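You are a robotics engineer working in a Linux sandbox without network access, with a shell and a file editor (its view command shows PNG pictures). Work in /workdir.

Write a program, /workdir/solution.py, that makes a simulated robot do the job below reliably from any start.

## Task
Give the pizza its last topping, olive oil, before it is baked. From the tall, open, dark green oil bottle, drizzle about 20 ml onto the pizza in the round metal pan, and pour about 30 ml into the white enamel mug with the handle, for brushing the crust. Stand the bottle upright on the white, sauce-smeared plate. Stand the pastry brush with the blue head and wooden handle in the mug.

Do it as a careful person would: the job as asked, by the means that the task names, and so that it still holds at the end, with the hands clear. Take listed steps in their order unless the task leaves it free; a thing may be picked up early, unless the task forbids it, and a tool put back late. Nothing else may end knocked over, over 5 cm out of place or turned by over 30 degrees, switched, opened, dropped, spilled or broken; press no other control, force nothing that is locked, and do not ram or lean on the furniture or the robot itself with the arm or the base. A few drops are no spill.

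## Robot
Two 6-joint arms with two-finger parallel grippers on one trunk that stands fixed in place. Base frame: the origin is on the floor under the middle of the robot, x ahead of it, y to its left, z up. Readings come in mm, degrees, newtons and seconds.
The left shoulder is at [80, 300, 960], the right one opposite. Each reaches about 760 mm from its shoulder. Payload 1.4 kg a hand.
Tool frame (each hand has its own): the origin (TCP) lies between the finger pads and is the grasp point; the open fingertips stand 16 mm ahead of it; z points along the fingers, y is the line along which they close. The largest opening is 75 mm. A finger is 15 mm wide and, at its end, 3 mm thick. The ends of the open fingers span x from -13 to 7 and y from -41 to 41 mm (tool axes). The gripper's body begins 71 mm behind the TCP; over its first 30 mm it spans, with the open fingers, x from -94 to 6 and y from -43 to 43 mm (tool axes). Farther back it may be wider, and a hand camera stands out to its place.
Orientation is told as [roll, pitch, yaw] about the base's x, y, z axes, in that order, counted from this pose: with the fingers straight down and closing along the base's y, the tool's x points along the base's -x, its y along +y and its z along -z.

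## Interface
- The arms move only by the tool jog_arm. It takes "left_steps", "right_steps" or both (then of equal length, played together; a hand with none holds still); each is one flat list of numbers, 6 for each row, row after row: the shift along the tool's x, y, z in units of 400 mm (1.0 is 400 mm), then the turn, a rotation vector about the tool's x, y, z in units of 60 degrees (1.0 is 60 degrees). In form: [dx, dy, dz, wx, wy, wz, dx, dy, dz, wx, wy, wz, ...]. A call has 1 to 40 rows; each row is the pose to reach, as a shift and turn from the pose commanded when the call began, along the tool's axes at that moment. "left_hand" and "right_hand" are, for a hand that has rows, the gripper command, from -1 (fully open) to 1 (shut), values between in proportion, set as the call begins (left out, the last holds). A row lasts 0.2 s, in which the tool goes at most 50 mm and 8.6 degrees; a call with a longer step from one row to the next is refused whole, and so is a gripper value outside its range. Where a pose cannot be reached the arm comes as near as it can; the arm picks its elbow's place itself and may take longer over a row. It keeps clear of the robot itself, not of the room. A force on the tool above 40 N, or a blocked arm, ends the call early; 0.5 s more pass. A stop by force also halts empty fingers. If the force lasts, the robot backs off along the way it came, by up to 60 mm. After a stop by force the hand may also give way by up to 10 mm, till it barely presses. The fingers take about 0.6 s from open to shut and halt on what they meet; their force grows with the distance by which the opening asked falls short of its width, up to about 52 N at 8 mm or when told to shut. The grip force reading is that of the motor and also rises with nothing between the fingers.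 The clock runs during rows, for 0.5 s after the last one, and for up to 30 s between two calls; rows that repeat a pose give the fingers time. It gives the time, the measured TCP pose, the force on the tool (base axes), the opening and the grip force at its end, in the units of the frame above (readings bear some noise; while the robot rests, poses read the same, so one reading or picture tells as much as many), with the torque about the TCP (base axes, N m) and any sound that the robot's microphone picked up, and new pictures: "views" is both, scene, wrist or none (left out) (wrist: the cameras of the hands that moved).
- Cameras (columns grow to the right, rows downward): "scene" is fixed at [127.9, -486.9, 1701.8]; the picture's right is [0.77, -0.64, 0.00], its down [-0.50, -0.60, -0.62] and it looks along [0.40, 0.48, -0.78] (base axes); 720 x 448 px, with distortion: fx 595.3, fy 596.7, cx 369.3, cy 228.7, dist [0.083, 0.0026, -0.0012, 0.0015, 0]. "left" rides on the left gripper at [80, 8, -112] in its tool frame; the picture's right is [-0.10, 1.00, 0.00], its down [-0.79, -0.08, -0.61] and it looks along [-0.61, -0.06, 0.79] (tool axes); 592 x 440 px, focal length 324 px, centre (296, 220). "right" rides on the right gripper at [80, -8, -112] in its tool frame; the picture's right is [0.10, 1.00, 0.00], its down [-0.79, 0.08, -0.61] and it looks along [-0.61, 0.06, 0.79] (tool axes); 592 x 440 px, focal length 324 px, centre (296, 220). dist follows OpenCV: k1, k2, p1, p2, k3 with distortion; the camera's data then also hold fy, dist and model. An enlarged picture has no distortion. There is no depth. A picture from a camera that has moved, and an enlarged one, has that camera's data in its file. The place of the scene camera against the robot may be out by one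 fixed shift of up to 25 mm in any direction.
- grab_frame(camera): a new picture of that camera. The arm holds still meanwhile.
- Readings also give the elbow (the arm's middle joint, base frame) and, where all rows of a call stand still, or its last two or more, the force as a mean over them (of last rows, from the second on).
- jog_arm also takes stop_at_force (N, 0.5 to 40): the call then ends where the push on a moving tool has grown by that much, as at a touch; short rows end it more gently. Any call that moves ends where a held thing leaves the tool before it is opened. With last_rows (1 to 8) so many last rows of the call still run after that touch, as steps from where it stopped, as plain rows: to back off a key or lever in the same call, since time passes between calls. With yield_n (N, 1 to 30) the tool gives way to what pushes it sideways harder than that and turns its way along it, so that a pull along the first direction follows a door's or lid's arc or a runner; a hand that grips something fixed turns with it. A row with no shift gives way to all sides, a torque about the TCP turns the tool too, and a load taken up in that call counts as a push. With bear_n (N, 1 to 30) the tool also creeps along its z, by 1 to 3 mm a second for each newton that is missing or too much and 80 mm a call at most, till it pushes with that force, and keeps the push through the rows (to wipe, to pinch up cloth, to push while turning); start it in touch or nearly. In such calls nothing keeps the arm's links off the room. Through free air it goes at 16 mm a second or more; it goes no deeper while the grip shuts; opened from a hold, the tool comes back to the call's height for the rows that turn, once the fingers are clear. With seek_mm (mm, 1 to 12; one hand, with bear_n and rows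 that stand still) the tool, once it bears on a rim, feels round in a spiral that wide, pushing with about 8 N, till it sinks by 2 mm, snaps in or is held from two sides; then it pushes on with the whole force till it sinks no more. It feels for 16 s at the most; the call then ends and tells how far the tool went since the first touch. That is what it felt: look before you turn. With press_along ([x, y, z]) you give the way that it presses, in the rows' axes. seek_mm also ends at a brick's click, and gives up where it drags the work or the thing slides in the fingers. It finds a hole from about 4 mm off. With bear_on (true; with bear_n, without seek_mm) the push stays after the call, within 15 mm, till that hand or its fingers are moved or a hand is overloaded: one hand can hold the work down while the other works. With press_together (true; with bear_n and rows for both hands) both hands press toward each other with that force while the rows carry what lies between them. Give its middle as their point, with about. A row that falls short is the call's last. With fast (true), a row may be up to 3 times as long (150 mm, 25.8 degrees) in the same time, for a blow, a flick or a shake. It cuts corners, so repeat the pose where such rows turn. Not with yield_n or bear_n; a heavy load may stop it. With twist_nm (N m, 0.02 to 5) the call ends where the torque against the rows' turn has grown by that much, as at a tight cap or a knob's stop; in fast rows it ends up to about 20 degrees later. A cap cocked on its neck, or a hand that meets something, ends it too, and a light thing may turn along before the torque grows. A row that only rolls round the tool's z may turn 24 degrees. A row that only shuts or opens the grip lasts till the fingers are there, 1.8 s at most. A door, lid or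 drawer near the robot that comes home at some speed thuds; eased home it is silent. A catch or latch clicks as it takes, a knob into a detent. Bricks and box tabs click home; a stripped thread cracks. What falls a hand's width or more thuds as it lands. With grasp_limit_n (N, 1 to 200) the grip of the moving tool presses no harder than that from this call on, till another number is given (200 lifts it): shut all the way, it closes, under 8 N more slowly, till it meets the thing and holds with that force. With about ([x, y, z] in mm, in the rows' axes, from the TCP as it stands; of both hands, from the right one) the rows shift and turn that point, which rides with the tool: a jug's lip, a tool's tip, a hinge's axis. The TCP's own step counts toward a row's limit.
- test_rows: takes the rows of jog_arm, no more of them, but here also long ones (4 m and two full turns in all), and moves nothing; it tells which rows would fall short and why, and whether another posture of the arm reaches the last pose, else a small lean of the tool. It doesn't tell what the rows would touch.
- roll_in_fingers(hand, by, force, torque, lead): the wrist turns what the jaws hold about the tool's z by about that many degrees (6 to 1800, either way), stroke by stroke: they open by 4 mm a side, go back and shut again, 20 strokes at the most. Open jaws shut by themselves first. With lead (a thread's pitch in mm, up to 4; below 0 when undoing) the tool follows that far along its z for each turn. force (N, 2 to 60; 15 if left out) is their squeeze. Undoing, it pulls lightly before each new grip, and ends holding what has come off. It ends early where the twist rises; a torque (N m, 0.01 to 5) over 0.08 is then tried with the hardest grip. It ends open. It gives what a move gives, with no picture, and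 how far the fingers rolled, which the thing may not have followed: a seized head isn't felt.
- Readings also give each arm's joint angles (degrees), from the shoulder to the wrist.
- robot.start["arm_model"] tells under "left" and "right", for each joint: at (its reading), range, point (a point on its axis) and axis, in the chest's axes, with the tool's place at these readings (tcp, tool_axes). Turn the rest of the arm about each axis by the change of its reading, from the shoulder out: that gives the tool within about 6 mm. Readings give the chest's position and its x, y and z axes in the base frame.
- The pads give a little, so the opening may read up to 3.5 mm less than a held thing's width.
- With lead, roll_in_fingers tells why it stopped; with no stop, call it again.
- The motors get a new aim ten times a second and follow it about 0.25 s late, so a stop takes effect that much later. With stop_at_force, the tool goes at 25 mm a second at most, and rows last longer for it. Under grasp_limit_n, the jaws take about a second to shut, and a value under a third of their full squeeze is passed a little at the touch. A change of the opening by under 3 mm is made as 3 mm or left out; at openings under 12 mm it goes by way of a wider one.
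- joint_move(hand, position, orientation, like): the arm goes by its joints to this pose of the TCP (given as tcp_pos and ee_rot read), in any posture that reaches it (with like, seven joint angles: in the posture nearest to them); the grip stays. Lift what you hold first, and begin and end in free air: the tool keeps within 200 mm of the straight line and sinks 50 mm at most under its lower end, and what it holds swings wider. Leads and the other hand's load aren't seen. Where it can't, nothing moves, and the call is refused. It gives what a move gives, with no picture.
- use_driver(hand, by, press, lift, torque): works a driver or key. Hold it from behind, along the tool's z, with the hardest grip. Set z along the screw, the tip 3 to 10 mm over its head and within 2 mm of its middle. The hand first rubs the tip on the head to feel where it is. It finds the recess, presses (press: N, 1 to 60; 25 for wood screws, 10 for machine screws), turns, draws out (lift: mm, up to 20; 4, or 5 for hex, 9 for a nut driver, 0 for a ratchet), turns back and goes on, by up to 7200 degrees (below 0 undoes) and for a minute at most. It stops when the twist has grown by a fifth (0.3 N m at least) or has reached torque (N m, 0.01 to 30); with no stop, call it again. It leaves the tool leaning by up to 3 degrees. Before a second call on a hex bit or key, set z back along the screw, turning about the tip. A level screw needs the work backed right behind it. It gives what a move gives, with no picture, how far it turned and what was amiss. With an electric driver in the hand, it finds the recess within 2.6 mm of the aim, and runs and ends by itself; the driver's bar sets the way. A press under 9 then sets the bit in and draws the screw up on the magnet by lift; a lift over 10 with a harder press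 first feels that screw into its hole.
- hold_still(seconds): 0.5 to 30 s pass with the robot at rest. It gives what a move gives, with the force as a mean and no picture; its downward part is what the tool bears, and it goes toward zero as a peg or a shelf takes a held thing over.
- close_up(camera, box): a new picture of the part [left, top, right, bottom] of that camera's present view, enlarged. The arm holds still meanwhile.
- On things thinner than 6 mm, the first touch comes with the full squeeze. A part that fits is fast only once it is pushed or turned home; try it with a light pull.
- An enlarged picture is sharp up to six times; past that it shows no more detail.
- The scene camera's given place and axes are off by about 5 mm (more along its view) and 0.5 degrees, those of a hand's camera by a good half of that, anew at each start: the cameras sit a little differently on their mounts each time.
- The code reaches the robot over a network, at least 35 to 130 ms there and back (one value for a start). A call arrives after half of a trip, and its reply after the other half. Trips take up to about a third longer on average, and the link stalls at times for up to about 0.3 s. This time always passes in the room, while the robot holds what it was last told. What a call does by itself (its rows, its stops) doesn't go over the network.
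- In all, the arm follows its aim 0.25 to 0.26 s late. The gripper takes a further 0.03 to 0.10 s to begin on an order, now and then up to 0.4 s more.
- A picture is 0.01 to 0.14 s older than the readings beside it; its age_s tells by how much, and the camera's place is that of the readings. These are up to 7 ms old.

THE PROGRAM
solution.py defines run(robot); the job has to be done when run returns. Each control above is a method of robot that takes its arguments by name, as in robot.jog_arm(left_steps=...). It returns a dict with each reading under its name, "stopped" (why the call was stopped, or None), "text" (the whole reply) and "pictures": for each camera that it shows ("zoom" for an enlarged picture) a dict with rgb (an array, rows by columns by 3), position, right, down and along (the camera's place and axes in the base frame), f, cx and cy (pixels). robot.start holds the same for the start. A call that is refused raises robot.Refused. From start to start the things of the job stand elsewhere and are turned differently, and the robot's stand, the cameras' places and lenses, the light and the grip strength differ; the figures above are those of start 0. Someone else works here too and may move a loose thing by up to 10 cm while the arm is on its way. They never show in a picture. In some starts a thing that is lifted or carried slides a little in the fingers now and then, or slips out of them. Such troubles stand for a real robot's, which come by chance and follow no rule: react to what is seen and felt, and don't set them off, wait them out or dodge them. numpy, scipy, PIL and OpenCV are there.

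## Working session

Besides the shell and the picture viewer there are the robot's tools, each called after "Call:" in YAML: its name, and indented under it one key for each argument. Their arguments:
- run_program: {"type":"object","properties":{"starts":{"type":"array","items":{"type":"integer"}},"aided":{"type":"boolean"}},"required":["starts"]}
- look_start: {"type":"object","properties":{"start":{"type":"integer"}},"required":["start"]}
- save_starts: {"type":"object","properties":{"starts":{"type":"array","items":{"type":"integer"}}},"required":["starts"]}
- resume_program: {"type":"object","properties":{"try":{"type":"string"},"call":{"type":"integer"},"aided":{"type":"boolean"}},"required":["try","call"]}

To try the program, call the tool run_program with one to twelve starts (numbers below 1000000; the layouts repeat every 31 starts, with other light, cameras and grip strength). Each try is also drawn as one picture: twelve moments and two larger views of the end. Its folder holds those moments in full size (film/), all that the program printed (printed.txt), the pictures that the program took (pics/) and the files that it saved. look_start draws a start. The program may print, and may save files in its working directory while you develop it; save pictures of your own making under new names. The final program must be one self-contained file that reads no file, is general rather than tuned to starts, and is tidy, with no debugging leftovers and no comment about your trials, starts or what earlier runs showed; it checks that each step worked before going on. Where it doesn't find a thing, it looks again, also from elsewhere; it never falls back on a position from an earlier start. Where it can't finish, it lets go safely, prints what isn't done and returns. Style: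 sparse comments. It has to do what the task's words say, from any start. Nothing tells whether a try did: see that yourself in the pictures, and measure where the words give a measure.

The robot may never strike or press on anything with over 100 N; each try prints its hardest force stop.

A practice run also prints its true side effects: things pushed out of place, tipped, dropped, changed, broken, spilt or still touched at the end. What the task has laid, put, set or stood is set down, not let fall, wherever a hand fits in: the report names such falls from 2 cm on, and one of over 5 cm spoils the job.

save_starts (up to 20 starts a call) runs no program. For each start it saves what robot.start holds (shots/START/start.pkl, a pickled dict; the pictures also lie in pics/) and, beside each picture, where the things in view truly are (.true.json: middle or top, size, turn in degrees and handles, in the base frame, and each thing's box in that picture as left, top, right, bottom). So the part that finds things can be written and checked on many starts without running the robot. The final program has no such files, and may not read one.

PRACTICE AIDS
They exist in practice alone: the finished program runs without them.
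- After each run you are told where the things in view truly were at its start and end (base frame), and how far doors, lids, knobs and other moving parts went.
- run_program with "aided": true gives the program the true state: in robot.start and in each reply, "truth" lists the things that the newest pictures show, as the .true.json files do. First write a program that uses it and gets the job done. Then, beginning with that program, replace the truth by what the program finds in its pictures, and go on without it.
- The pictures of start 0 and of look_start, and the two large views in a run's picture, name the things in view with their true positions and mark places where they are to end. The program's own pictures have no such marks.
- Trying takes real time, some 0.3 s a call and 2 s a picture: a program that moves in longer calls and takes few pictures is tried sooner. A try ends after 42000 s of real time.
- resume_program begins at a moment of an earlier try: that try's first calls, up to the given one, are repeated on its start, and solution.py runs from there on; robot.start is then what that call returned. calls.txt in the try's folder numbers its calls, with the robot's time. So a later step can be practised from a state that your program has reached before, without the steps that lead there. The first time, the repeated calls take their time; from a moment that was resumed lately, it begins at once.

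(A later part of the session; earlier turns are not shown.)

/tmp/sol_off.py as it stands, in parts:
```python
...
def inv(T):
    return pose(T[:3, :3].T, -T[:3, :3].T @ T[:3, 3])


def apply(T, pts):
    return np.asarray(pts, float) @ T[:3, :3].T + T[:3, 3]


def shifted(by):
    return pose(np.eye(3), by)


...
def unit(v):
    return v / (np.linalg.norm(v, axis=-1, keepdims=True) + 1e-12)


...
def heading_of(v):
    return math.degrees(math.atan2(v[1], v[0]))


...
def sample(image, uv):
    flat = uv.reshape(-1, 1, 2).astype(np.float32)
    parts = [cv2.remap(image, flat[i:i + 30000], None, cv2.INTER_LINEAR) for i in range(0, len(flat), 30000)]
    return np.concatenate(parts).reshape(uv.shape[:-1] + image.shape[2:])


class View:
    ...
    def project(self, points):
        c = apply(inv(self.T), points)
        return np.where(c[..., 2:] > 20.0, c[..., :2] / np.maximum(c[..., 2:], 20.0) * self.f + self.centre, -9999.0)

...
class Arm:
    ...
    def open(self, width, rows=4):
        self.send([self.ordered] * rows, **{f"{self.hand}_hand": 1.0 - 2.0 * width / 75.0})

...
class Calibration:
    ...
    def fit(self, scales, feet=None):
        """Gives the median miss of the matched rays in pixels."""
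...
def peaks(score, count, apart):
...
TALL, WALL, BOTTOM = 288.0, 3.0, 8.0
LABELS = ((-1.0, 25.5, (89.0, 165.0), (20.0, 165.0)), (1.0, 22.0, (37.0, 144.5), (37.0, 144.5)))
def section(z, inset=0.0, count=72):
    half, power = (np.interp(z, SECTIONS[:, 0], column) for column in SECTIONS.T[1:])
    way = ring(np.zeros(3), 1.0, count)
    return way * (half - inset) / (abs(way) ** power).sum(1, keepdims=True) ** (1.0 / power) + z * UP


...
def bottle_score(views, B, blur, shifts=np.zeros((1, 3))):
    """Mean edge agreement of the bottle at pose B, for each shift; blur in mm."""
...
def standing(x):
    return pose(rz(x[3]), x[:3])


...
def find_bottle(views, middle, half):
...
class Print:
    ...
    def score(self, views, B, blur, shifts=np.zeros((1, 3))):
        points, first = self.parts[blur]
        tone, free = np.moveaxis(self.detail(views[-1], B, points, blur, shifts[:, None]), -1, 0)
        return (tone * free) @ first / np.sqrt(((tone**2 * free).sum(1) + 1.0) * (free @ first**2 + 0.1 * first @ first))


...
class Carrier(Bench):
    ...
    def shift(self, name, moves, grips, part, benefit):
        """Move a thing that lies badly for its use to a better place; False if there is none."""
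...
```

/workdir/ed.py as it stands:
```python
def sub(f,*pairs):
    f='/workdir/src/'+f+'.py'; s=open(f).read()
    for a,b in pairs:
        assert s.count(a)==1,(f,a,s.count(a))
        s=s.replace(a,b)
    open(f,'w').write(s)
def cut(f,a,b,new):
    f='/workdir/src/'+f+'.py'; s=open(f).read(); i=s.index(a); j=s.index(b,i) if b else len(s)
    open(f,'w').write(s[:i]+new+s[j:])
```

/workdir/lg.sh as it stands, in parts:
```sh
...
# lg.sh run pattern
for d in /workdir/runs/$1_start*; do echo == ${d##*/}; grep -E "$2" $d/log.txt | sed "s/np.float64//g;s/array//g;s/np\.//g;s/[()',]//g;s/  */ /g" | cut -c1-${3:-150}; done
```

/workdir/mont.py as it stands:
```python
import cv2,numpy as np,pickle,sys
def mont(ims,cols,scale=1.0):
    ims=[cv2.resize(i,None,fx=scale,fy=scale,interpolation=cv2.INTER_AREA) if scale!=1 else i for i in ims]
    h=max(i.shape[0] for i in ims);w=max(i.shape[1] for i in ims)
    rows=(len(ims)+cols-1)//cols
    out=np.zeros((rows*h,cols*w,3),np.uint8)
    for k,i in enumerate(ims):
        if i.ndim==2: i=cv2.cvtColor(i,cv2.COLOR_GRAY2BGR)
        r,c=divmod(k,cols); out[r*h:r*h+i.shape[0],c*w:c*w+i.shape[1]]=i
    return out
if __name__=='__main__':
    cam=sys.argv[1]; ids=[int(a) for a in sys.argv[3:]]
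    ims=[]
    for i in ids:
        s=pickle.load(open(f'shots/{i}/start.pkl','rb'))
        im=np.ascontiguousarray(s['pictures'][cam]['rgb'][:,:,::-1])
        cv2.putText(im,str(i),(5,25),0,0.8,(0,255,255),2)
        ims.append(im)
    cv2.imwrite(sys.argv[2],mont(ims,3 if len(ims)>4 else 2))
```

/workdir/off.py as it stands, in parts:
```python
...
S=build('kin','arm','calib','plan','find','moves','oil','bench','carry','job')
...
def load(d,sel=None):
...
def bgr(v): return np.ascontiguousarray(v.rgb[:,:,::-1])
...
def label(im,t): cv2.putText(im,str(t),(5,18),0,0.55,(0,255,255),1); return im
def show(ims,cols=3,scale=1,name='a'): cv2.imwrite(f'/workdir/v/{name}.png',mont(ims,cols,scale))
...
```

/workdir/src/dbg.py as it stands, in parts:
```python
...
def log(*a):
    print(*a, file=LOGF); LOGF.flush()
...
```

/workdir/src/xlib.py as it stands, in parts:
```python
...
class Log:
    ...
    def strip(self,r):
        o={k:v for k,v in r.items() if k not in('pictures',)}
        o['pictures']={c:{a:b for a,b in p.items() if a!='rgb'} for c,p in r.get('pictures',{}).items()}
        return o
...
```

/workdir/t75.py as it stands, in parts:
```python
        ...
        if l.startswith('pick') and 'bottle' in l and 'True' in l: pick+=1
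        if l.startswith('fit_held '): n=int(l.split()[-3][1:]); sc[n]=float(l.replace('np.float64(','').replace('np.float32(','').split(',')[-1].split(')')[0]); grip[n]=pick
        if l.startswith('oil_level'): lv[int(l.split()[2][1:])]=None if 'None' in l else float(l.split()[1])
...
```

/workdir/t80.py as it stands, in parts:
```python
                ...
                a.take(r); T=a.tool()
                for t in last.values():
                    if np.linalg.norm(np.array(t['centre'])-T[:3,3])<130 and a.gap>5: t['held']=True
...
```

```bash
cd /workdir; sed -i "s/for t in last.values():/for t in [x for x in last.values() if 'centre' in x]:/" t80.py; python t80.py
```

```text
013_start1
    shut gap 7.2 z 771.5 lean -15 roll 16 tip(u,v) [ 4.7 12.7] far 563
    shut gap 6.4 z 773.8 lean -17 roll 17 tip(u,v) [ 0.3 12.9] far 575
    shut gap 20.8 z 756.6 lean -31 roll -0 tip(u,v) [1.1 8.6] far 571
    shut gap 16.8 z 759.5 lean 0 roll -14 tip(u,v) [-45.7   9.5] far 524
013_start19
    shut gap 20.2 z 755.0 lean -16 roll 0 tip(u,v) [20.5 -6.6] far 520
    shut gap 16.3 z 754.5 lean 0 roll 0 tip(u,v) [-38.9  -4.2] far 450
014_start19
    shut gap 20.4 z 754.3 lean -16 roll 0 tip(u,v) [22.1 -6.6] far 518
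    shut gap 16.3 z 753.4 lean -0 roll 0 tip(u,v) [-40.7  -4.2] far 455
014_start20
    shut gap 16.5 z 749.7 lean -0 roll 0 tip(u,v) [-69.5   6. ] far 363
014_start5
    shut gap 0.0 z 763.7 lean -15 roll -17 tip(u,v) [11.3  1.7] far 527
    shut gap 0.0 z 764.0 lean -16 roll -16 tip(u,v) [10.5  3.9] far 538
    shut gap 5.0 z 774.8 lean -16 roll -17 tip(u,v) [13.3  4.4] far 549
    shut gap 20.4 z 759.2 lean -15 roll -15 tip(u,v) [12.2 11.3] far 551
    shut gap 5.9 z 770.7 lean 14 roll 17 tip(u,v) [-43.3   3.7] far 549
    MOVED pastry brush [590.0, 262.0] by [39. -5.] yaw -103.0->-95.0 c260
    shut gap 0.0 z 758.8 lean 1 roll 15 tip(u,v) [-64.7 -18.9] far 553
    shut gap 0.0 z 763.4 lean 13 roll 31 tip(u,v) [31.4  1.4] far 571
    shut gap 0.0 z 763.1 lean 13 roll 31 tip(u,v) [30.1  0.3] far 574
    shut gap 0.0 z 762.4 lean -17 roll -30 tip(u,v) [23.8 -2.3] far 579
    shut gap 0.0 z 762.8 lean 14 roll 30 tip(u,v) [29.4  0.4] far 586
    shut gap 0.0 z 762.6 lean 11 roll 31 tip(u,v) [26.   1.7] far 595
    shut gap 0.0 z 763.7 lean -15 roll -30 tip(u,v) [18.7  7. ] far 602
    shut gap 0.0 z 763.6 lean -15 roll -31 tip(u,v) [15.6  2. ] far 595
    shut gap 0.0 z 763.8 lean -15 roll -31 tip(u,v) [16.8  6.7] far 599
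    shut gap 0.0 z 764.5 lean -15 roll -31 tip(u,v) [18.1  6.8] far 589
    shut gap 0.0 z 763.6 lean -15 roll -31 tip(u,v) [17.1  4.2] far 583
    shut gap 0.0 z 758.2 lean -15 roll -30 tip(u,v) [16.6 -5.6] far 584
    shut gap 0.0 z 762.2 lean -17 roll -30 tip(u,v) [12.2  0.7] far 607
    shut gap 0.0 z 761.9 lean -18 roll -30 tip(u,v) [11.9  2.3] far 614
015_start0
    shut gap 16.2 z 755.1 lean -0 roll -11 tip(u,v) [-21.9  20.8] far 519
015_start20
    shut gap 16.6 z 749.4 lean -0 roll 0 tip(u,v) [-69.6   5.6] far 363
    shut gap 16.9 z 749.8 lean -1 roll 0 tip(u,v) [-67.3   4.6] far 343
015_start26
    shut gap 17.2 z 757.4 lean -15 roll -9 tip(u,v) [-73.3  -5.3] far 418
    shut gap 16.8 z 756.6 lean -1 roll -10 tip(u,v) [-61.   -5.9] far 397
015_start5
    shut gap 21.3 z 757.8 lean -20 roll -8 tip(u,v) [12.3 10.4] far 526
    shut gap 17.1 z 757.2 lean -1 roll 11 tip(u,v) [-63.6   9.1] far 516
017_start33
    shut gap 16.5 z 750.5 lean -0 roll 1 tip(u,v) [-67.3   8.5] far 412
    shut gap 16.5 z 750.4 lean -0 roll 1 tip(u,v) [-68.9   7.6] far 399
    shut gap 16.5 z 750.3 lean -0 roll 1 tip(u,v) [-68.8   7.5] far 395
017_start34
    shut gap 16.6 z 753.2 lean 16 roll 10 tip(u,v) [-53.1   4.7] far 539
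017_start38
    shut gap 21.1 z 756.2 lean -21 roll 8 tip(u,v) [18.6  3. ] far 549
    shut gap 16.9 z 755.5 lean -0 roll -11 tip(u,v) [-60.2   6.2] far 543
017_start39
    MOVED olive oil bottle [401.0, -257.0] by [36. -5.] yaw -113.0->-113.0 c66
017_start40
    shut gap 16.4 z 751.7 lean -15 roll -0 tip(u,v) [-55.   -2.9] far 534
017_start55
    shut gap 16.5 z 751.2 lean -0 roll 1 tip(u,v) [-63.3  14.2] far 418
017_start60
    shut gap 16.3 z 753.9 lean -0 roll 1 tip(u,v) [-59.4   5.4] far 430
018_start35
    MOVED pastry brush [566.0, 395.0] by [-60. -17.] yaw 150.0->148.0 c196
    shut gap 16.5 z 753.7 lean -0 roll 10 tip(u,v) [-52.7   3.2] far 465
018_start37
    shut gap 20.8 z 755.3 lean -20 roll 0 tip(u,v) [1.1 1.6] far 550
    shut gap 16.2 z 754.7 lean -0 roll 0 tip(u,v) [-56.1   9.4] far 468
018_start39
    shut gap 16.2 z 753.5 lean -0 roll -10 tip(u,v) [-20.9   8.4] far 490
    shut gap 16.2 z 753.6 lean -1 roll -10 tip(u,v) [-21.    8.7] far 486
018_start41
    shut gap 16.6 z 756.8 lean 0 roll 10 tip(u,v) [-51.2   3.4] far 519
019_start42
    shut gap 20.2 z 755.1 lean -10 roll 0 tip(u,v) [ 18.  -11.4] far 487
    shut gap 16.6 z 754.6 lean -0 roll 1 tip(u,v) [-44.3 -11.3] far 444
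019_start44
    shut gap 23.5 z 753.5 lean 11 roll 0 tip(u,v) [29.4  1.5] far 498
    shut gap 16.2 z 752.6 lean 1 roll -0 tip(u,v) [-48.7  -2.4] far 460
    shut gap 21.5 z 753.8 lean -10 roll 0 tip(u,v) [10.5 -4. ] far 493
    shut gap 16.8 z 755.3 lean 0 roll 10 tip(u,v) [-53.5  -4. ] far 479
019_start45
    shut gap 16.1 z 755.1 lean 16 roll 0 tip(u,v) [-49.   2.] far 493
019_start46
    MOVED pastry brush [549.0, 409.0] by [-28.  78.] yaw 99.0->99.0 c178
    shut gap 16.4 z 751.6 lean 1 roll -1 tip(u,v) [-45.2  -0.9] far 487
020_start43
    shut gap 16.7 z 752.8 lean -0 roll -0 tip(u,v) [-65.9   7.8] far 396
020_start47
    MOVED pastry brush [675.0, 380.0] by [67. 38.] yaw -164.0->-167.0 c337
020_start48
    shut gap 21.3 z 750.3 lean -24 roll 0 tip(u,v) [5.6 6.4] far 556
    MOVED pastry brush [469.0, 277.0] by [-28. -20.] yaw -148.0->-148.0 c287
    MOVED pastry brush [441.0, 257.0] by [-25. -18.] yaw -148.0->-148.0 c288
    shut gap 16.2 z 750.8 lean -1 roll -0 tip(u,v) [-61.8   8.5] far 414
020_start49
    shut gap 16.7 z 756.9 lean -0 roll 0 tip(u,v) [-65.8  13.3] far 482
020_start52
    shut gap 16.5 z 752.0 lean -0 roll -0 tip(u,v) [-59.   -1.8] far 360
    shut gap 16.5 z 752.3 lean -0 roll -0 tip(u,v) [-57.4  -2.9] far 355
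020_start53
    shut gap 16.4 z 754.4 lean -0 roll -0 tip(u,v) [-54.5   0.9] far 353
021_start47
    shut gap 35.1 z 754.2 lean -30 roll 0 tip(u,v) [20.3  9.6] far 599
    shut gap 35.5 z 754.1 lean -26 roll 0 tip(u,v) [72.2  9.2] far 550
    shut gap 21.0 z 755.9 lean -25 roll 8 tip(u,v) [-6.6 -1. ] far 575
    MOVED pastry brush [562.0, 357.0] by [-80.  26.] yaw 103.0->98.0 c676
    shut gap 0.0 z 753.2 lean 0 roll -9 tip(u,v) [-111.8  -96.8] far 531
    shut gap 16.6 z 753.4 lean -1 roll 0 tip(u,v) [-70.5 -15.4] far 447
021_start48
    MOVED pastry brush [621.0, 338.0] by [56. 23.] yaw -149.0->-150.0 c488
    shut gap 29.4 z 752.1 lean -30 roll -8 tip(u,v) [26.2  3.1] far 610
    shut gap 24.6 z 751.9 lean -31 roll -8 tip(u,v) [24.2  7.9] far 612
    shut gap 0.0 z 752.0 lean -27 roll -17 tip(u,v) [28.7 -9.3] far 607
    shut gap 0.0 z 759.4 lean -26 roll -17 tip(u,v) [ 56.6 -10.5] far 609
021_start54
    shut gap 16.2 z 752.2 lean 0 roll 0 tip(u,v) [-14.7  -3.7] far 454
    shut gap 16.2 z 754.0 lean -1 roll 10 tip(u,v) [-20.   -3.7] far 475
021_start56
    shut gap 20.9 z 753.4 lean -10 roll 0 tip(u,v) [21.7 -3.4] far 484
    shut gap 16.2 z 752.5 lean -0 roll 0 tip(u,v) [-48.3   5.1] far 505
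021_start58
    shut gap 16.5 z 757.1 lean 16 roll -10 tip(u,v) [-51.4  -1.8] far 530
021_start59
    MOVED pastry brush [542.0, 383.0] by [-43. -34.] yaw 172.0->171.0 c183
    shut gap 15.6 z 751.7 lean -1 roll 0 tip(u,v) [-14.6  -2.4] far 457
    shut gap 15.9 z 751.8 lean -1 roll 0 tip(u,v) [-14.6  -2.6] far 469
```

```bash
cd /workdir; python - <<'E'
from off import *
rec,A,V=load('runs/021_start48',lambda k,e:78<=k<=87 or k in (108,109,110,134,135))
for i,(n,k,r) in list(enumerate(rec['calls']))[268:282]: print(i,n,{a:b for a,b in k.items() if 'steps' not in a and a not in('like','position','orientation')},r.get('clock'),r.get('right_tcp_pos'),r.get('right_finger_gap'),r.get('right_gripper_force'),r.get('stopped'),[l for l in r['text'].split('\n') if 'sound' in l or 'hear' in l])
for v in V:
    if v: print(v.n,v.arm.hand,v.by[1:3],v.T[:3,3],[(t['centre'],t['yaw']) for t in v.truth if 'bottle' in t['name']])
show([label(bgr(v),v.n) for v in V if v],4,0.66)
E
sed "s/np.float64//g;s/array//g;s/np\.//g;s/[()',]//g;s/  */ /g" runs/021_start48/log.txt | grep -E "^fit_bottle.* n(80|82|109|110|111|136) "; echo; sed "s/np.float64//g;s/array//g;s/np\.//g;s/[()',]//g;s/  */ /g" runs/021_start47/log.txt | grep -E "^(fit_held|oil_level|measure|pick|check_hold|recover|set_down|shift|brush_in)" | cut -c1-150
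```

```text
268 jog_arm {} 733.1 [544.3, -252.8, 864.2] 75.0 0.0 None []
269 jog_arm {'right_hand': 1.0} 735.2 [544.6, -252.8, 864.3] 61.5 50.2 None []
270 jog_arm {} 738.1 [568.8, -256.7, 969.5] 22.5 50.0 stopped in row 8 (right hand): the held thing left the tool; the commanded pose is now the measured one []
271 joint_move {'hand': 'right'} 739.0 [579.4, -254.3, 1009.0] 23.7 0.2 None []
272 jog_arm {} 740.1 [583.5, -254.3, 1040.1] 0.0 39.1 stopped in row 1 (right hand): the held thing left the tool; the commanded pose is now the measured one []
273 joint_move {'hand': 'right'} 741.0 [583.5, -254.3, 1040.1] 0.0 38.3 None []
274 jog_arm {} 742.4 [583.5, -254.3, 1040.2] 0.0 38.6 None []
275 jog_arm {'left_hand': -1.0} 743.9 [583.5, -254.3, 1040.2] 0.0 38.3 None []
276 jog_arm {'left_hand': -1.0} 745.3 [583.5, -254.3, 1040.2] 0.0 38.4 None []
277 jog_arm {'right_hand': -0.17333333333333334} 747.2 [583.5, -254.2, 1040.2] 43.5 0.1 None []
278 jog_arm {'right_hand': -1.0} 748.9 [583.5, -254.2, 1040.2] 74.7 0.0 None []
279 jog_arm {} 754.8 [293.5, -465.0, 1064.6] 74.7 0.1 None []
280 jog_arm {} 759.8 [293.5, -465.2, 1064.7] 74.7 0.1 None []
281 jog_arm {} 764.7 [293.5, -465.3, 1064.7] 74.7 0.1 None []
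78 right ['locate', 'recover'] [ 199.5  -21.8 1055.7] [([531.0, -237.0, 884.0], 82.0)]
79 left ['locate', 'recover'] [ 282.8   80.7 1062.3] [([531.0, -237.0, 884.0], 82.0)]
80 right ['still_there', 'reach'] [ 398.  -427.1  903.5] [([531.0, -237.0, 884.0], 82.0)]
81 left ['still_there', 'reach'] [ 238.7   82.4 1061. ] [([531.0, -237.0, 884.0], 82.0)]
82 right ['still_there', 'reach'] [ 306.5 -171.3  904.8] [([531.0, -237.0, 884.0], 82.0)]
83 left ['still_there', 'reach'] [ 653.6  136.5 1051.9] [([531.0, -237.0, 884.0], 82.0)]
84 right ['still_there', 'reach'] [ 350.4 -171.6  841. ] [([531.0, -237.0, 884.0], 82.0)]
85 left ['still_there', 'reach'] [ 653.7  136.5 1051.9] [([531.0, -237.0, 884.0], 82.0)]
86 right ['still_there', 'reach'] [ 381.4 -181.8  835.6] [([531.0, -237.0, 884.0], 82.0)]
87 left ['still_there', 'reach'] [ 653.9  136.6 1052. ] [([531.0, -237.0, 884.0], 82.0)]
108 left ['locate', 'recover'] [ 210.9   69.7 1067.3] [([533.0, -239.0, 884.0], 78.0)]
109 right ['locate', 'recover'] [ 229.5 -579.3 1077.1] [([533.0, -239.0, 884.0], 78.0)]
110 left ['locate', 'recover'] [ 586.2  236.3 1066.1] [([533.0, -239.0, 884.0], 78.0)]
134 right ['locate', 'put_bottle'] [ 400.7   -1.8 1048.4] [([747.0, -274.0, 890.0], 92.0)]
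135 left ['locate', 'put_bottle'] [ 453.9   67.  1055.4] [([747.0, -274.0, 890.0], 92.0)]
fit_bottle [ 679.6 -458.9 737.6 -39.8] 0.11 n80 c286 cpu0.9
fit_bottle [ 652.4 -316.2 736.9 71.5] 0.17 n80 c286 cpu0.9
fit_bottle [ 526.1 -225.6 738.4 -33.8] 0.38 n80 c286 cpu1.2
fit_bottle [ 539.1 -236.2 738.4 -16.5] 0.34 n82 c291 cpu0.5
fit_bottle [ 712. -429.2 737.1 121.2] 0.19 n109 c374 cpu0.8
fit_bottle [ 695.2 -114.7 737.1 -27.5] 0.11 n109 c374 cpu0.8
fit_bottle [ 665.9 -380.8 736.6 136.2] 0.19 n109 c374 cpu0.8
fit_bottle [ 726.7 -74.4 737.1 -135.5] 0.04 n110 c376 cpu1.2
fit_bottle [ 643.2 -143.6 736.9 -29.5] 0.08 n110 c376 cpu1.2
fit_bottle [ 697.2 -102.4 737.1 -46.8] 0.07 n110 c376 cpu1.3
fit_bottle [730.3 1.7 736.9 -71. ] 0.03 n111 c378 cpu0.8
fit_bottle [700. -87.9 737.4 -13.8] 0.07 n111 c378 cpu0.9
fit_bottle [ 542. -238.7 737.6 77.5] 0.45 n111 c378 cpu1.2
fit_bottle [ 901.5 -412.4 736.6 -38.8] 0.29 n136 c485 cpu0.8
fit_bottle [ 901.4 -412.2 736.6 -38. ] 0.29 n136 c485 cpu0.8
fit_bottle [ 763.4 -281.3 739.4 -178.5] 0.39 n136 c485 cpu1.2

pick right bottle True 61.5 n24 c53 cpu1.6
fit_held [-0.6 0.3 -3.8] [-0.1 1. -0. ] 0.49 n26 c56 cpu2.9
check_hold None [ 490.8 -156. 840.7 9.3] [[482.0 -151.0 979.0] 12.0 1] n26 c56 cpu2.9
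fit_held [ -3.7 0.8 -13.5] [0.1 2. 0.9] 0.42 n28 c61 cpu2.4
oil_level 178.65808722510633 n28 c61 cpu0.1
fit_held [ -4.4 -1.4 -11.7] [-0.6 2.8 1. ] 0.46 n30 c65 cpu2.5
oil_level 177.7688367653909 n30 c65 cpu0.1
measure V 510.7 {pan: [] dtype=float64 mug: [] dtype=float64} bias 0.00 [ 3.8 0. 146.9] 143.2 n30 c65 cpu5.2
fit_held [ 0.5 0.1 -7.1] [-0.1 1.5 -0.2] 0.93 n33 c76 cpu0.3
oil_level 176.1242750615507 n33 c76 cpu0.1
measure V 505.7 {pan: [4.9] mug: [] dtype=float64} bias 0.02 [ 2.8 0. 154.1] 183.4 n33 c76 cpu0.4
fit_held [ -2.7 0. -19.3] [ 0.3 2.2 -0.2] 0.93 n36 c87 cpu0.3
oil_level 174.87039712605215 n36 c87 cpu0.1
measure V 501.9 {pan: [4.9 3.8] mug: [] dtype=float64} bias 0.12 [ 4. 0. 173.5] 221.8 n36 c87 cpu0.4
set_down bottle [ 494.4 -155.7 742.4 9.1] [[489.0 -150.0 884.0] 11.0 0] n37 c106 cpu0.1
pick right bottle True 61.5 n43 c124 cpu1.7
set_down bottle [ 524.4 -148.9 741.1 8.2] [[479.0 -146.0 884.0] 13.0 0] n43 c135 cpu0.0
recover None n45 c145 cpu3.5
pick right bottle False 74.5 n47 c150 cpu3.0
pick right bottle True 62.6 n53 c171 cpu2.0
fit_held [0.6 0.4 4.7] [ 0.1 -2.5 -6. ] 0.38 n55 c174 cpu2.7
check_hold None [ 491. -151.6 844.9 5.9] [[478.0 -147.0 982.0] 11.0 2] n55 c174 cpu2.8
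fit_held [ -8.1 -0.4 -11.5] [0.2 0.3 5.7] 0.43 n57 c179 cpu2.8
oil_level None n57 c179 cpu0.1
fit_held [-10.7 -2.9 -22.9] [0.3 0. 5.6] 0.33 n59 c183 cpu2.5
oil_level None n59 c183 cpu0.1
fit_held [-9.8 -2.6 -4.5] [ 0.5 -2.2 -4.2] 0.39 n61 c187 cpu2.7
oil_level None n61 c187 cpu0.1
fit_held [ -5. 0.9 -11.3] [-0.3 2.1 5.1] 0.4 n63 c191 cpu2.8
oil_level None n63 c191 cpu0.1
fit_held [ -8.2 -0.3 -11.9] [0.1 0.6 5.7] 0.42 n65 c195 cpu3.0
oil_level None n65 c195 cpu0.1
fit_held [-10.8 -3.1 -19.9] [0.3 0. 4.6] 0.34 n67 c199 cpu2.8
oil_level None n67 c199 cpu0.1
fit_held [-6.2 -0.5 -3.1] [ 0.5 -0.5 -4.6] 0.39 n69 c203 cpu2.8
oil_level 166.7330045950191 n69 c203 cpu0.1
fit_held [ -5.1 0.7 -11.1] [-0.1 1.6 5.7] 0.39 n71 c207 cpu2.7
oil_level None n71 c207 cpu0.1
measure RAISED cannot see the oils level
set_down bottle [ 494. -151.6 744.1 -174.5] [[481.0 -146.0 884.0] 7.0 0] n72 c226 cpu0.1
recover None n74 c236 cpu3.4
pick right bottle True 61.5 n80 c249 cpu1.7
fit_held [-0.1 -0.3 -2. ] [-0.3 1.3 -2. ] 0.5 n82 c252 cpu2.5
check_hold None [ 488.6 -152.3 840.2 4.5] [[480.0 -147.0 981.0] 8.0 1] n82 c252 cpu2.5
fit_held [-4.3 -1.7 -4.5] [-0.2 2. 1. ] 0.47 n84 c257 cpu2.6
oil_level 174.37886069590655 n84 c257 cpu0.1
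measure V 500.5 {pan: [4.9 3.8] mug: [] dtype=float64} bias -0.13 [ 4.1 0. 139.7] 570.5 n84 c257 cpu2.8
fit_held [ -0.9 -0.1 -13.3] [ 0.1 1.3 -1. ] 0.92 n87 c268 cpu0.3
oil_level 172.400990024276 n87 c268 cpu0.1
measure V 494.5 {pan: [4.9 3.8 5.9] mug: [] dtype=float64} bias -0.26 [ 4.6 0. 153.1] 609.5 n87 c268 cpu0.5
fit_held [-0.4 -0.2 -0.5] [0.1 0.1 0. ] 0.93 n90 c279 cpu0.3
oil_level 172.35467010652343 n90 c279 cpu0.1
measure V 494.4 {pan: [4.9 3.8 5.9 0.1] mug: [] dtype=float64} bias -0.15 [ 4.6 0. 153.1] 647.2 n90 c279 cpu0.5
fit_held [ -0.9 0.1 -12.7] [ 0. 1.4 -0.5] 0.91 n93 c290 cpu0.3
oil_level 172.08017392161426 n93 c290 cpu0.1
measure V 493.6 {pan: [4.9 3.8 5.9 0.1 0.8] mug: [] dtype=float64} bias -0.06 [ 5.1 0. 166.3] 685.5 n93 c290 cpu0.5
set_down bottle [ 492.3 -150.6 740.4 4.2] [[490.0 -145.0 884.0] 5.0 0] n94 c310 cpu0.1
pick right bottle True 61.5 n100 c329 cpu1.5
fit_held [-0.8 -0.1 -3.2] [-0.2 1. -2. ] 0.48 n102 c332 cpu2.7
check_hold None [ 499.5 -151.2 842.2 3.5] [[490.0 -146.0 982.0] 5.0 1] n102 c332 cpu2.7
fit_held [-4.5 -1.9 -3.5] [-0.3 1.7 1.1] 0.42 n104 c337 cpu2.4
oil_level 170.83256025643175 n104 c337 cpu0.1
measure V 489.8 {pan: [4.9 3.8 5.9 0.1 0.8] mug: [] dtype=float64} bias -0.31 [ 4.4 0. 138.7] 780.3 n104 c337 cpu2.6
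fit_held [ -1.3 0.3 -14.2] [ 0.1 2. -0.2] 0.91 n107 c348 cpu0.3
oil_level 170.40098775296872 n107 c348 cpu0.1
measure V 488.5 {pan: [4.9 3.8 5.9 0.1 0.8 1.3] mug: [] dtype=float64} bias -0.29 [ 5.1 0. 153. ] 819.5 n107 c348 cpu0.5
fit_held [ 0.5 -0.3 -6.5] [-0.1 0.8 -0.1] 0.93 n110 c359 cpu0.3
oil_level 169.5965350186783 n110 c359 cpu0.1
measure V 486.1 {pan: [4.9 3.8 5.9 0.1 0.8 1.3 2.4] mug: [] dtype=float64} bias -0.40 [ 4.3 0. 159.5] 857.2 n110 c359 cpu0.4
set_down bottle [ 501. -149.1 742.1 3.3] [[500.0 -144.0 884.0] 5.0 0] n112 c382 cpu0.1
pick right bottle True 61.9 n118 c395 cpu1.8
fit_held [ 0. -0.2 -4.4] [-0.5 1.1 -0.4] 0.48 n120 c398 cpu2.9
check_hold None [ 508.5 -148.3 842.5 0.5] [[500.0 -144.0 981.0] 5.0 1] n120 c398 cpu3.0
fit_held [-5.5 -2.6 -8.9] [-0.1 3.1 0.9] 0.43 n122 c403 cpu3.0
oil_level 169.64805307661064 n122 c403 cpu0.1
measure V 486.2 {pan: [4.9 3.8 5.9 0.1 0.8 1.3 2.4] mug: [] dtype=float64} bias -0.65 [ 5. 0. 144.2] 947.1 n122 c403 cpu3.2
fit_held [ 2.4 -0.1 -5.3] [-0.2 0.7 -0. ] 0.93 n125 c414 cpu0.2
oil_level 168.72591834422184 n125 c414 cpu0.1
measure V 483.5 {pan: [4.9 3.8 5.9 0.1 0.8 1.3 2.4] mug: [2.8]} bias -0.38 [ 2.4 0. 149.6] 984.3 n125 c414 cpu0.4
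fit_held [ 0.4 -0.4 -0. ] [-0. 0. 0.1] 0.93 n128 c425 cpu0.3
oil_level 166.70362568999448 n128 c425 cpu0.1
measure V 477.4 {pan: [4.9 3.8 5.9 0.1 0.8 1.3 2.4] mug: [2.8 6.1]} bias -0.22 [ 2.4 0. 149.6] 1018.6 n128 c425 cpu0.4
fit_held [ 2. -0.1 -24. ] [ 0.3 -3.6 0. ] 0.86 n131 c436 cpu0.2
oil_level 166.82653434342177 n131 c436 cpu0.1
measure V 477.8 {pan: [4.9 3.8 5.9 0.1 0.8 1.3 2.4] mug: [ 2.8 6.1 -0.4]} bias 0.21 [ 2.4 0. 173.5] 1052.8 n131 c436 cpu0.4
set_down bottle [ 510.9 -147. 741.4 0.1] [[503.0 -141.0 884.0] 2.0 0] n133 c460 cpu0.2
pick right bottle True 61.5 n139 c473 cpu1.8
set_down bottle [ 538.6 -146.1 742.9 -1.5] [[501.0 -131.0 884.0] 6.0 0] n139 c484 cpu0.1
recover None n141 c494 cpu3.5
pick right bottle True 61.7 n147 c507 cpu1.5
fit_held [-2.3 -0.5 -3.1] [-0.4 0.5 -3.1] 0.49 n149 c510 cpu2.5
check_hold None [ 512.4 -134.8 841.7 3.2] [[501.0 -130.0 981.0] 6.0 1] n149 c510 cpu2.6
fit_held [-6. -2.1 -2.8] [-0.3 1.5 2.1] 0.43 n151 c515 cpu2.8
oil_level 167.06741842925254 n151 c515 cpu0.1
measure V 478.5 {pan: [4.9 3.8 5.9 0.1 0.8 1.3 2.4] mug: [ 2.8 6.1 -0.4]} bias -0.04 [ 5.9 0. 138. ] 1215.7 n151 c515 cpu3.1
fit_held [ 3.2 -0. -4.3] [ 0.2 -1.1 -0.5] 0.91 n154 c526 cpu0.5
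oil_level 165.6568497314364 n154 c526 cpu0.1
measure V 474.2 {pan: [4.9 3.8 5.9 0.1 0.8 1.3 2.4] mug: [ 2.8 6.1 -0.4 4.2]} bias 0.14 [ 2.9 0. 142.3] 1250.2 n154 c526 cpu0.7
fit_held [-0.1 -0. -3.8] [ 0. -0.1 -0.5] 0.92 n157 c537 cpu0.5
oil_level 164.2781093083135 n157 c537 cpu0.1
measure V 470.1 {pan: [4.9 3.8 5.9 0.1 0.8 1.3 2.4] mug: [ 2.8 6.1 -0.4 4.2 4.1]} bias 0.25 [ 3. 0. 146.1] 1283.0 n157 c537 cpu0.8
fit_held [-0.1 -0.2 -3.9] [ 0. 0.1 -0.3] 0.93 n160 c548 cpu0.5
oil_level 162.62102206249028 n160 c548 cpu0.1
measure V 465.1 {pan: [4.9 3.8 5.9 0.1 0.8 1.3 2.4] mug: [ 2.8 6.1 -0.4 4.2 4.1 5. ]} bias 0.24 [ 3.1 0. 150. ] 1316.1 n160 c548 cpu0.7
fit_held [ 0.5 0. -5.2] [-0.1 0.7 -0.2] 0.92 n163 c559 cpu0.6
oil_level 159.94878896990133 n163 c559 cpu0.2
measure V 457.1 {pan: [4.9 3.8 5.9 0.1 0.8 1.3 2.4] mug: [ 2.8 6.1 -0.4 4.2 4.1 5. 8. ]} bias -0.16 [ 2.4 0. 155.3] 1349.0 n163 c559 cpu0.8
set_down bottle [ 736.1 -283.6 750.6 1.2] [[733.0 -279.0 890.0] 2.0 0] n165 c581 cpu0.1
pick left brush False 75.0 n171 c609 cpu1.2
shift brush True n171 c609 cpu15.1
pick left brush False 75.0 n173 c618 cpu0.5
shift brush True n173 c618 cpu12.6
shift brush False n173 c618 cpu6.0
pick left brush True 35.5 n175 c633 cpu0.4
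shift RAISED the left arm was halted: stopped in row 26 left hand: the held thing left the tool; the commanded pose is now the measured one
recover None n176 c645 cpu0.7
pick left brush True 21.0 n178 c658 cpu0.6
set_down brush [587.5 351.6 747.9 103.7] [[570.0 355.0 746.0] 104.0 0] n178 c671 cpu0.1
shift brush True n178 c671 cpu23.6
pick left brush False 75.0 n181 c688 cpu1.3
pick left brush True 16.6 n183 c699 cpu0.6
fit_held_brush [ 1. 5.7 -5.3] [ 0. -1. -0.] 0.28 0.47 [466.6 37.2 969.2 79.5] [[453.0 44.0 973.0] 79.0 65] n185 c708 cpu0.5
brush_in_mug True_ 0.61 n186 c716 cpu0.4
```

View /workdir/v/a.png

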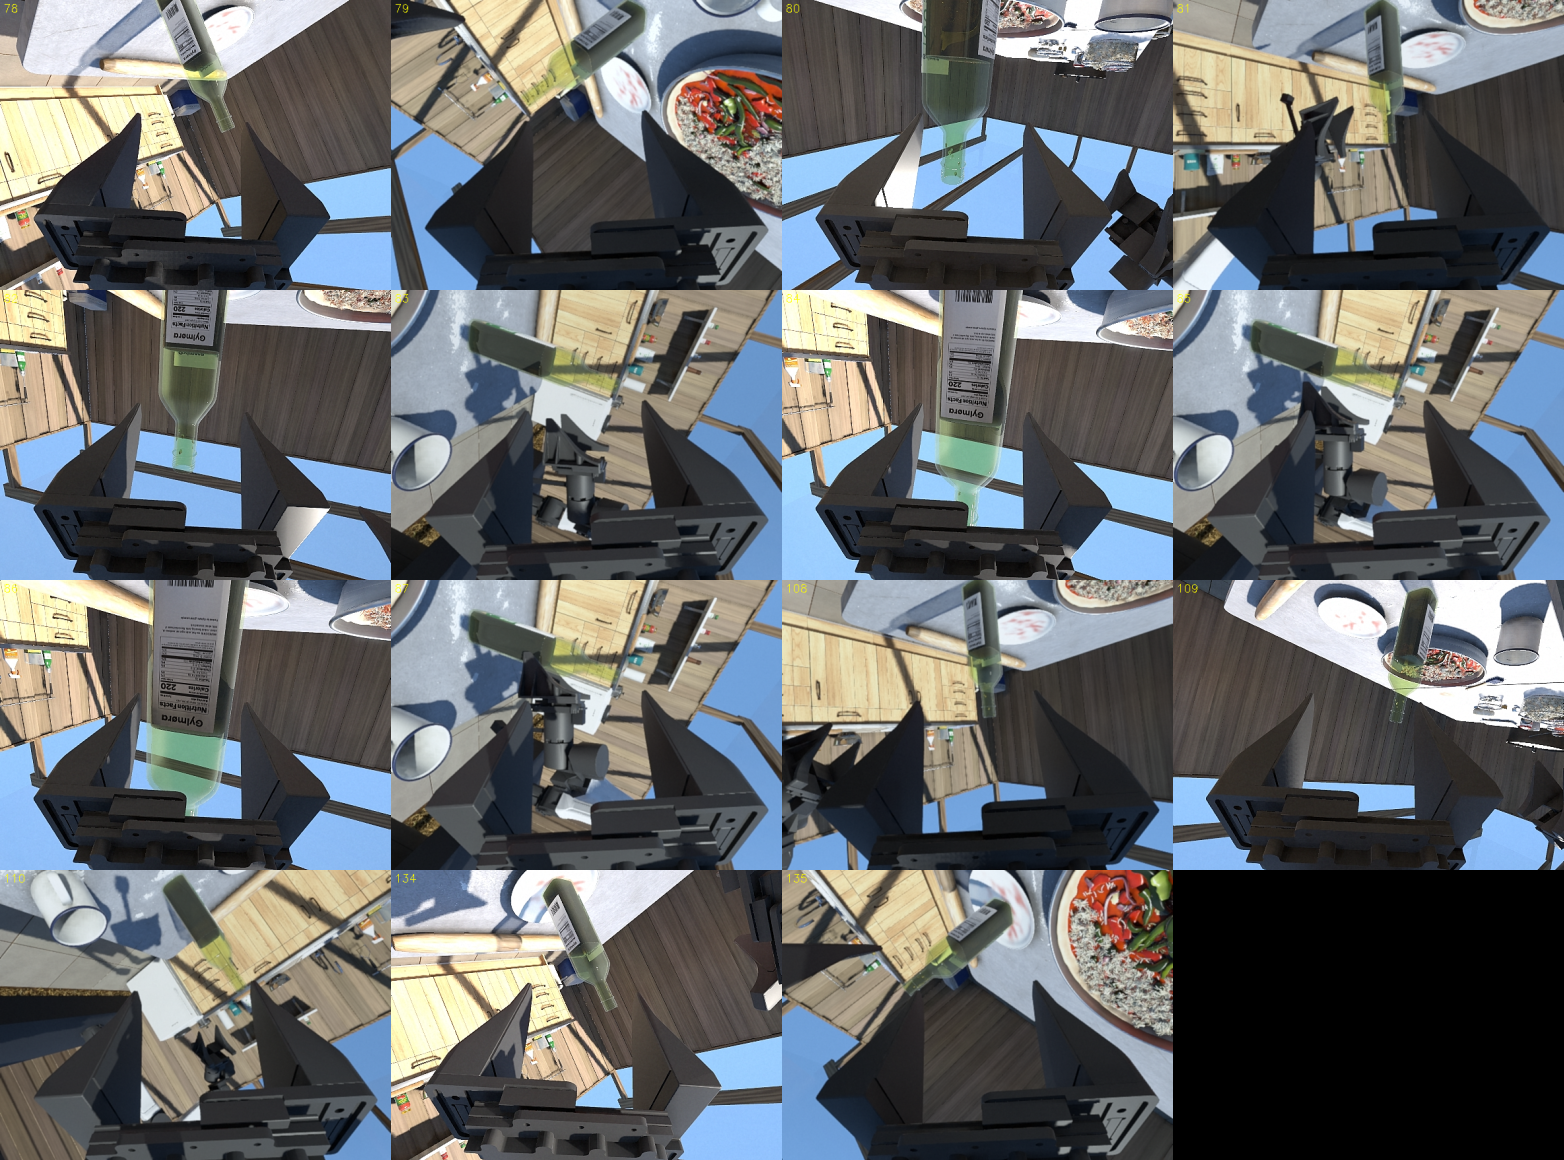

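```bash
cd /workdir; cat > t81.py <<'E'
from off import *
for d in sorted(glob.glob('runs/01[7-9]*')+glob.glob('runs/02*')):
    if not os.path.exists(d+'/rec.pkl'): continue
    rec=pickle.load(open(d+'/rec.pkl','rb')); C=rec['calls']
    for i,(n,k,r) in enumerate(C):
        if r.get('stopped') and 'left the tool' in r['stopped']:
            h='left' if '(left' in r['stopped'] else 'right'
            rows=len(k.get(h+'_steps',[]))//6
            prev=[c[2] for c in C[:i] if h+'_tcp_pos' in c[2]][-1]
            print(d[5:],i,r['stopped'][11:17],'/',rows,*['%s g%.0f f%.0f'%(np.round(q[h+'_tcp_pos']).astype(int),q[h+'_finger_gap'],q[h+'_gripper_force']) for q in [prev]+[c[2] for c in C[i:i+4] if h+'_tcp_pos' in c[2]]],sep=' | ')
E
python t81.py; python - <<'E'
import pickle
C=pickle.load(open('/workdir/runs/021_start48/rec.pkl','rb'))['calls']
print(C[270][2]['text'][:900])
E
```

```text
017_start33 | 211 | row 9  | / | 9 | [476 378 754] g16 f56 | [476 377 835] g0 f42 | [476 377 835] g0 f42 | [476 377 835] g0 f42 | [476 377 835] g44 f0
017_start33 | 233 | row 7  | / | 9 | [463 370 753] g16 f57 | [466 370 813] g0 f42 | [466 370 813] g0 f42 | [466 370 813] g0 f42 | [466 370 813] g44 f0
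017_start39 | 55 | row 15 | / | 21 | [ 488 -315  869] g61 f56 | [ 500 -327  992] g21 f55 | [ 501 -327  996] g21 f56 | [ 501 -327 1102] g21 f56 | [ 501 -327 1103] g21 f56
018_start39 | 136 | row 10 | / | 21 | [ 494 -317  869] g61 f56 | [ 510 -327  966] g25 f46 | [ 511 -328  970] g25 f45 | [ 511 -327  970] g25 f55 | [ 511 -327  968] g25 f56
018_start39 | 375 | row 6  | / | 9 | [543 353 757] g16 f56 | [539 356 806] g0 f43 | [539 355 806] g0 f43 | [539 355 806] g0 f43 | [539 355 806] g44 f0
019_start44 | 345 | row 8  | / | 25 | [515 262 830] g16 f53 | [529 101 887] g0 f41 | [529 101 887] g0 f40 | [529 101 887] g0 f41 | [529 101 887] g44 f0
019_start47 | 150 | row 9  | / | 21 | [ 488 -152  873] g62 f52 | [ 514 -147  972] g23 f52 | [ 515 -147  977] g23 f52 | [ 515 -147  977] g23 f52 | [ 515 -147  976] g23 f52
020_start49 | 64 | row 18 | / | 23 | [ 395 -381  897] g63 f59 | [ 400 -373 1008] g24 f59 | [ 399 -371 1009] g24 f59 | [ 399 -372 1009] g24 f59 | [ 400 -373 1009] g24 f59
020_start52 | 61 | row 11 | / | 21 | [ 432 -236  879] g62 f55 | [ 446 -244  966] g26 f54 | [ 446 -244  968] g26 f53 | [ 448 -243  968] g26 f52 | [ 448 -242  968] g25 f52
021_start47 | 124 | row 9  | / | 21 | [ 489 -153  872] g62 f52 | [ 516 -147  972] g23 f52 | [ 518 -148  978] g23 f52 | [ 517 -146  978] g23 f52 | [ 517 -147  976] g23 f52
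021_start47 | 473 | row 9  | / | 20 | [ 506 -144  875] g62 f52 | [ 531 -143  976] g24 f52 | [ 532 -145  978] g24 f52 | [ 532 -143  981] g24 f53 | [ 532 -142  981] g24 f52
021_start47 | 634 | row 26 | / | 32 | [592 354 767] g36 f52 | [541 381 775] g0 f40 | [541 380 775] g0 f40 | [541 380 775] g0 f40 | [542 380 775] g44 f0
021_start48 | 270 | row 8  | / | 19 | [ 545 -253  864] g62 f50 | [ 569 -257  970] g22 f50 | [ 579 -254 1009] g24 f0 | [ 584 -254 1040] g0 f39 | [ 584 -254 1040] g0 f38
021_start48 | 272 | row 1  | / | 11 | [ 579 -254 1009] g24 f0 | [ 584 -254 1040] g0 f39 | [ 584 -254 1040] g0 f38 | [ 584 -254 1040] g0 f39 | [ 584 -254 1040] g0 f38
021_start48 | 396 | row 8  | / | 19 | [ 539 -241  866] g62 f50 | [ 562 -246  959] g24 f50 | [ 563 -247  962] g23 f49 | [ 564 -246  965] g23 f50 | [ 564 -245  965] g23 f49
021_start54 | 272 | row 9  | / | 9 | [506 378 755] g16 f58 | [506 378 834] g0 f40 | [506 377 834] g0 f41 | [506 377 834] g0 f40 | [506 378 834] g44 f0
021_start59 | 207 | row 1  | / | 0 | [515 350 833] g16 f60 | [516 350 834] g0 f43 | [515 350 834] g0 f43 | [515 350 833] g0 f42 | [514 350 832] g0 f43
clock: 738.1
left_tcp_pos: [598.1, 29.6, 1027.9]
left_ee_rot: [69.9, -19.1, -166.6]
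left_ft_force: [-0.4, 0.2, -0.5]
left_ft_torque: [0.0, -0.02, 0.03]
left_finger_gap: 75.0
left_gripper_force: 0.0
left_joint angles: [14.4, 40.2, 0.0, 66.8, 26.8, 28.0, -110.0]
left_elbow: [243.9, 252.0, 1162.1]
right_tcp_pos: [568.8, -256.7, 969.5]
right_ee_rot: [8.2, -79.7, -23.2]
right_ft_force: [-0.3, -0.2, 0.0]
right_ft_torque: [-0.11, -0.07, -0.03]
right_finger_gap: 22.5
right_gripper_force: 50.0
right_joint angles: [12.9, 16.8, 0.0, 125.1, -40.4, 117.3, 6.8]
right_elbow: [153.9, -277.9, 1213.1]
right joints allow a turn about the tool's z of: [110.0, -120.0]
chest position: [-0.1, -0.1, 960.0]
chest axes: [[1.0, 0.0, 0.0], [0.0, 1.0, 0.0], [0.0, 0.0, 1.0]]
stopped in row 8 (right hand): the held thing left the tool; the commanded pose is now the measured one
```

```bash
cd /workdir; python - <<'E'
from ed import sub,cut
sub('find',
('''def climb(score, steps, rounds=4):''','''def label_marks():
    """Points of the bottle's wall, with 1 where a label is white and 0 where the bottle is dark at any fill."""
    points = np.vstack([section(z, count=28) for z in np.arange(14.0, 164.0, 9.0)])
    x, y, z = points.T
    depth = np.max([np.min([side * y, half - abs(x), z - low, high - z], axis=0) for side, half, (low, high), _ in LABELS], axis=0)
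    keep = (depth > 2.0) | (depth < -2.0) & (z < 108.0)
    return points[keep], (depth > 0.0)[keep].astype(float)


MARKS, WHITE = label_marks()


def label_score(views, B, shifts=np.zeros((1, 3))):
    """How much brighter the pictures are where the labels should be than elsewhere on the bottle, for each shift."""
    total, seen = 0.0, 20.0
    for view in views:
        if "white" not in view.fields:
            view.fields["white"] = np.dstack([cv2.GaussianBlur(view.log.min(2), (0, 0), 1.5), view.free])
        front = (unit(MARKS**3 * [1, 1, 0]) * unit(apply(inv(B), view.T[:3, 3]) - MARKS)).sum(1) > 0.25
        tone, free = np.moveaxis(sample(view.fields["white"], view.project(apply(B, MARKS[front]) + shifts[:, None])), -1, 0)
        white = WHITE[front] - (free @ WHITE[front] / (free.sum(1) + 1e-6))[:, None]
        total, seen = total + (free * white * tone).sum(1), seen + free.sum(1)
    return total / seen


def climb(score, steps, rounds=4):'''),
('''    scores = np.array([bottle_score(views, B @ standing([0, 0, 0, turn]), 2.5, shifts) for turn in turns])
''','''    starts = [B @ standing([0, 0, 0, turn]) for turn in turns]
    scores = np.array([bottle_score(views, C, 2.5, shifts) + LW * label_score(views, C, shifts) for C in starts])
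'''),
("        C = shifted(shifts[scores[k].argmax()]) @ B @ standing([0, 0, 0, turns[k]])","        C = shifted(shifts[scores[k].argmax()]) @ starts[k]"),
("""        fits.append((C, score))
    return max(fits, key=lambda fit: fit[1])
""","""        fits.append((C, score))
    return likeliest(views, fits)
"""),
('''def fit_bottle(views''','''def likeliest(views, fits):
    return max(fits, key=lambda fit: fit[1] + LW * label_score(views, fit[0])[0])


def fit_bottle(views'''),
("""    places = [(i, j) for i, j in peaks(score, 3, 8) if score[i, j] > 0.7 * score.max()]
    fits = [fit_bottle(views, shifted([*xy[i, j], middle[2]]), 27.0, np.arange(0.0, 360.0, 12.0)) for i, j in places]
    return max(fits, key=lambda fit: fit[1]) if fits else (shifted(middle), 0.0)
""","""    places = [middle[:2]] + [xy[i, j] for i, j in peaks(score, 3, 8) if score[i, j] > 0.7 * score.max()]
    return likeliest(views, [fit_bottle(views, shifted([*place, middle[2]]), 27.0, np.arange(0.0, 360.0, 12.0)) for place in places])
"""),
("TALL, WALL, BOTTOM = 288.0, 3.0, 8.0","TALL, WALL, BOTTOM = 288.0, 3.0, 8.0\nLW = 0.5"))
E
cat > t82.py <<'E'
from off import *
rng=np.random.default_rng(0)
for d in sys.argv[1:]:
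    rec,A,V=load(d,lambda k,e:e['by'][1] in('locate',) or e['by'][1:3]==['still_there','reach'] or 'survey' in e['by'])
    table=[float(l.split()[1].strip('(,').replace('np.float64(','').strip(')')) for l in open(d+'/log.txt') if l.startswith('survey')][0]
    sets=[[v for v in V if v and 'survey' in v.by]]
    for a,b in zip(V,V[1:]):
        if a and b and 'survey' not in a.by and a.by[1]==b.by[1] and (a.by[1]=='locate' or a.arm is not b.arm and a.arm.hand=='right' and V[a.n-2] is None or 0): sets.append([a,b])
    for vs in sets:
        t=[t for v in vs for t in v.truth or () if 'bottle' in t['name']]
        if not t or t[-1]['tilt']>0: continue
        t=t[-1]; out=[]; sv=len(vs)>2
        mid=np.array([*S.MIDDLE,table]) if sv else np.array([*(t['centre'][:2]+rng.normal(0,float(os.environ.get('N',12)),2)),table])
        for S.LW in (0,0.5,1.0):
            t0=time.time(); B,s=S.find_bottle(vs,mid,620 if sv else 170)
            out.append('%4.0f %5.0f s%.2f l%5.2f t%.0f'%(np.linalg.norm(B[:2,3]-t['centre'][:2]),(S.heading_of(B[:,0])-t['yaw']+180)%360-180,s,S.label_score(vs,B)[0],time.time()-t0))
        print(d[-2:],vs[-1].n,vs[-1].by[1][:6],*out,sep=' | ',flush=True)
E
(timeout 560 python t82.py runs/021_start47 runs/021_start54 runs/021_start56 > /tmp/a.txt 2>&1 & timeout 560 python t82.py runs/021_start48 runs/021_start58 runs/021_start59 > /tmp/b.txt 2>&1; wait); cat /tmp/a.txt /tmp/b.txt
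```

```text
Traceback (most recent call last):
  File "/workdir/t82.py", line 15, in <module>
    t0=time.time(); B,s=S.find_bottle(vs,mid,620 if sv else 170)
                        ~~~~~~~~~~~~~^^^^^^^^^^^^^^^^^^^^^^^^^^^
  File "/tmp/sol_off.py", line 868, in find_bottle
    return likeliest(views, [fit_bottle(views, shifted([*place, middle[2]]), 27.0, np.arange(0.0, 360.0, 12.0)) for place in places])
  File "/tmp/sol_off.py", line 828, in likeliest
    return max(fits, key=lambda fit: fit[1] + LW * label_score(views, fit[0])[0])
  File "/tmp/sol_off.py", line 828, in <lambda>
    return max(fits, key=lambda fit: fit[1] + LW * label_score(views, fit[0])[0])
                                                   ~~~~~~~~~~~^^^^^^^^^^^^^^^
  File "/tmp/sol_off.py", line 797, in label_score
    tone, free = np.moveaxis(sample(view.fields["white"], view.project(apply(B, MARKS[front]) + shifts[:, None])), -1, 0)
                             ~~~~~~^^^^^^^^^^^^^^^^^^^^^^^^^^^^^^^^^^^^^^^^^^^^^^^^^^^^^^^^^^^^^^^^^^^^^^^^^^^^^^
  File "/tmp/sol_off.py", line 173, in sample
    return np.concatenate(parts).reshape(uv.shape[:-1] + image.shape[2:])
           ~~~~~~~~~~~~~~^^^^^^^
ValueError: need at least one array to concatenate
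Traceback (most recent call last):
  File "/workdir/t82.py", line 15, in <module>
    t0=time.time(); B,s=S.find_bottle(vs,mid,620 if sv else 170)
                        ~~~~~~~~~~~~~^^^^^^^^^^^^^^^^^^^^^^^^^^^
  File "/tmp/sol_off.py", line 868, in find_bottle
    return likeliest(views, [fit_bottle(views, shifted([*place, middle[2]]), 27.0, np.arange(0.0, 360.0, 12.0)) for place in places])
  File "/tmp/sol_off.py", line 828, in likeliest
    return max(fits, key=lambda fit: fit[1] + LW * label_score(views, fit[0])[0])
  File "/tmp/sol_off.py", line 828, in <lambda>
    return max(fits, key=lambda fit: fit[1] + LW * label_score(views, fit[0])[0])
                                                   ~~~~~~~~~~~^^^^^^^^^^^^^^^
  File "/tmp/sol_off.py", line 797, in label_score
    tone, free = np.moveaxis(sample(view.fields["white"], view.project(apply(B, MARKS[front]) + shifts[:, None])), -1, 0)
                             ~~~~~~^^^^^^^^^^^^^^^^^^^^^^^^^^^^^^^^^^^^^^^^^^^^^^^^^^^^^^^^^^^^^^^^^^^^^^^^^^^^^^
  File "/tmp/sol_off.py", line 173, in sample
    return np.concatenate(parts).reshape(uv.shape[:-1] + image.shape[2:])
           ~~~~~~~~~~~~~~^^^^^^^
ValueError: need at least one array to concatenate
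```

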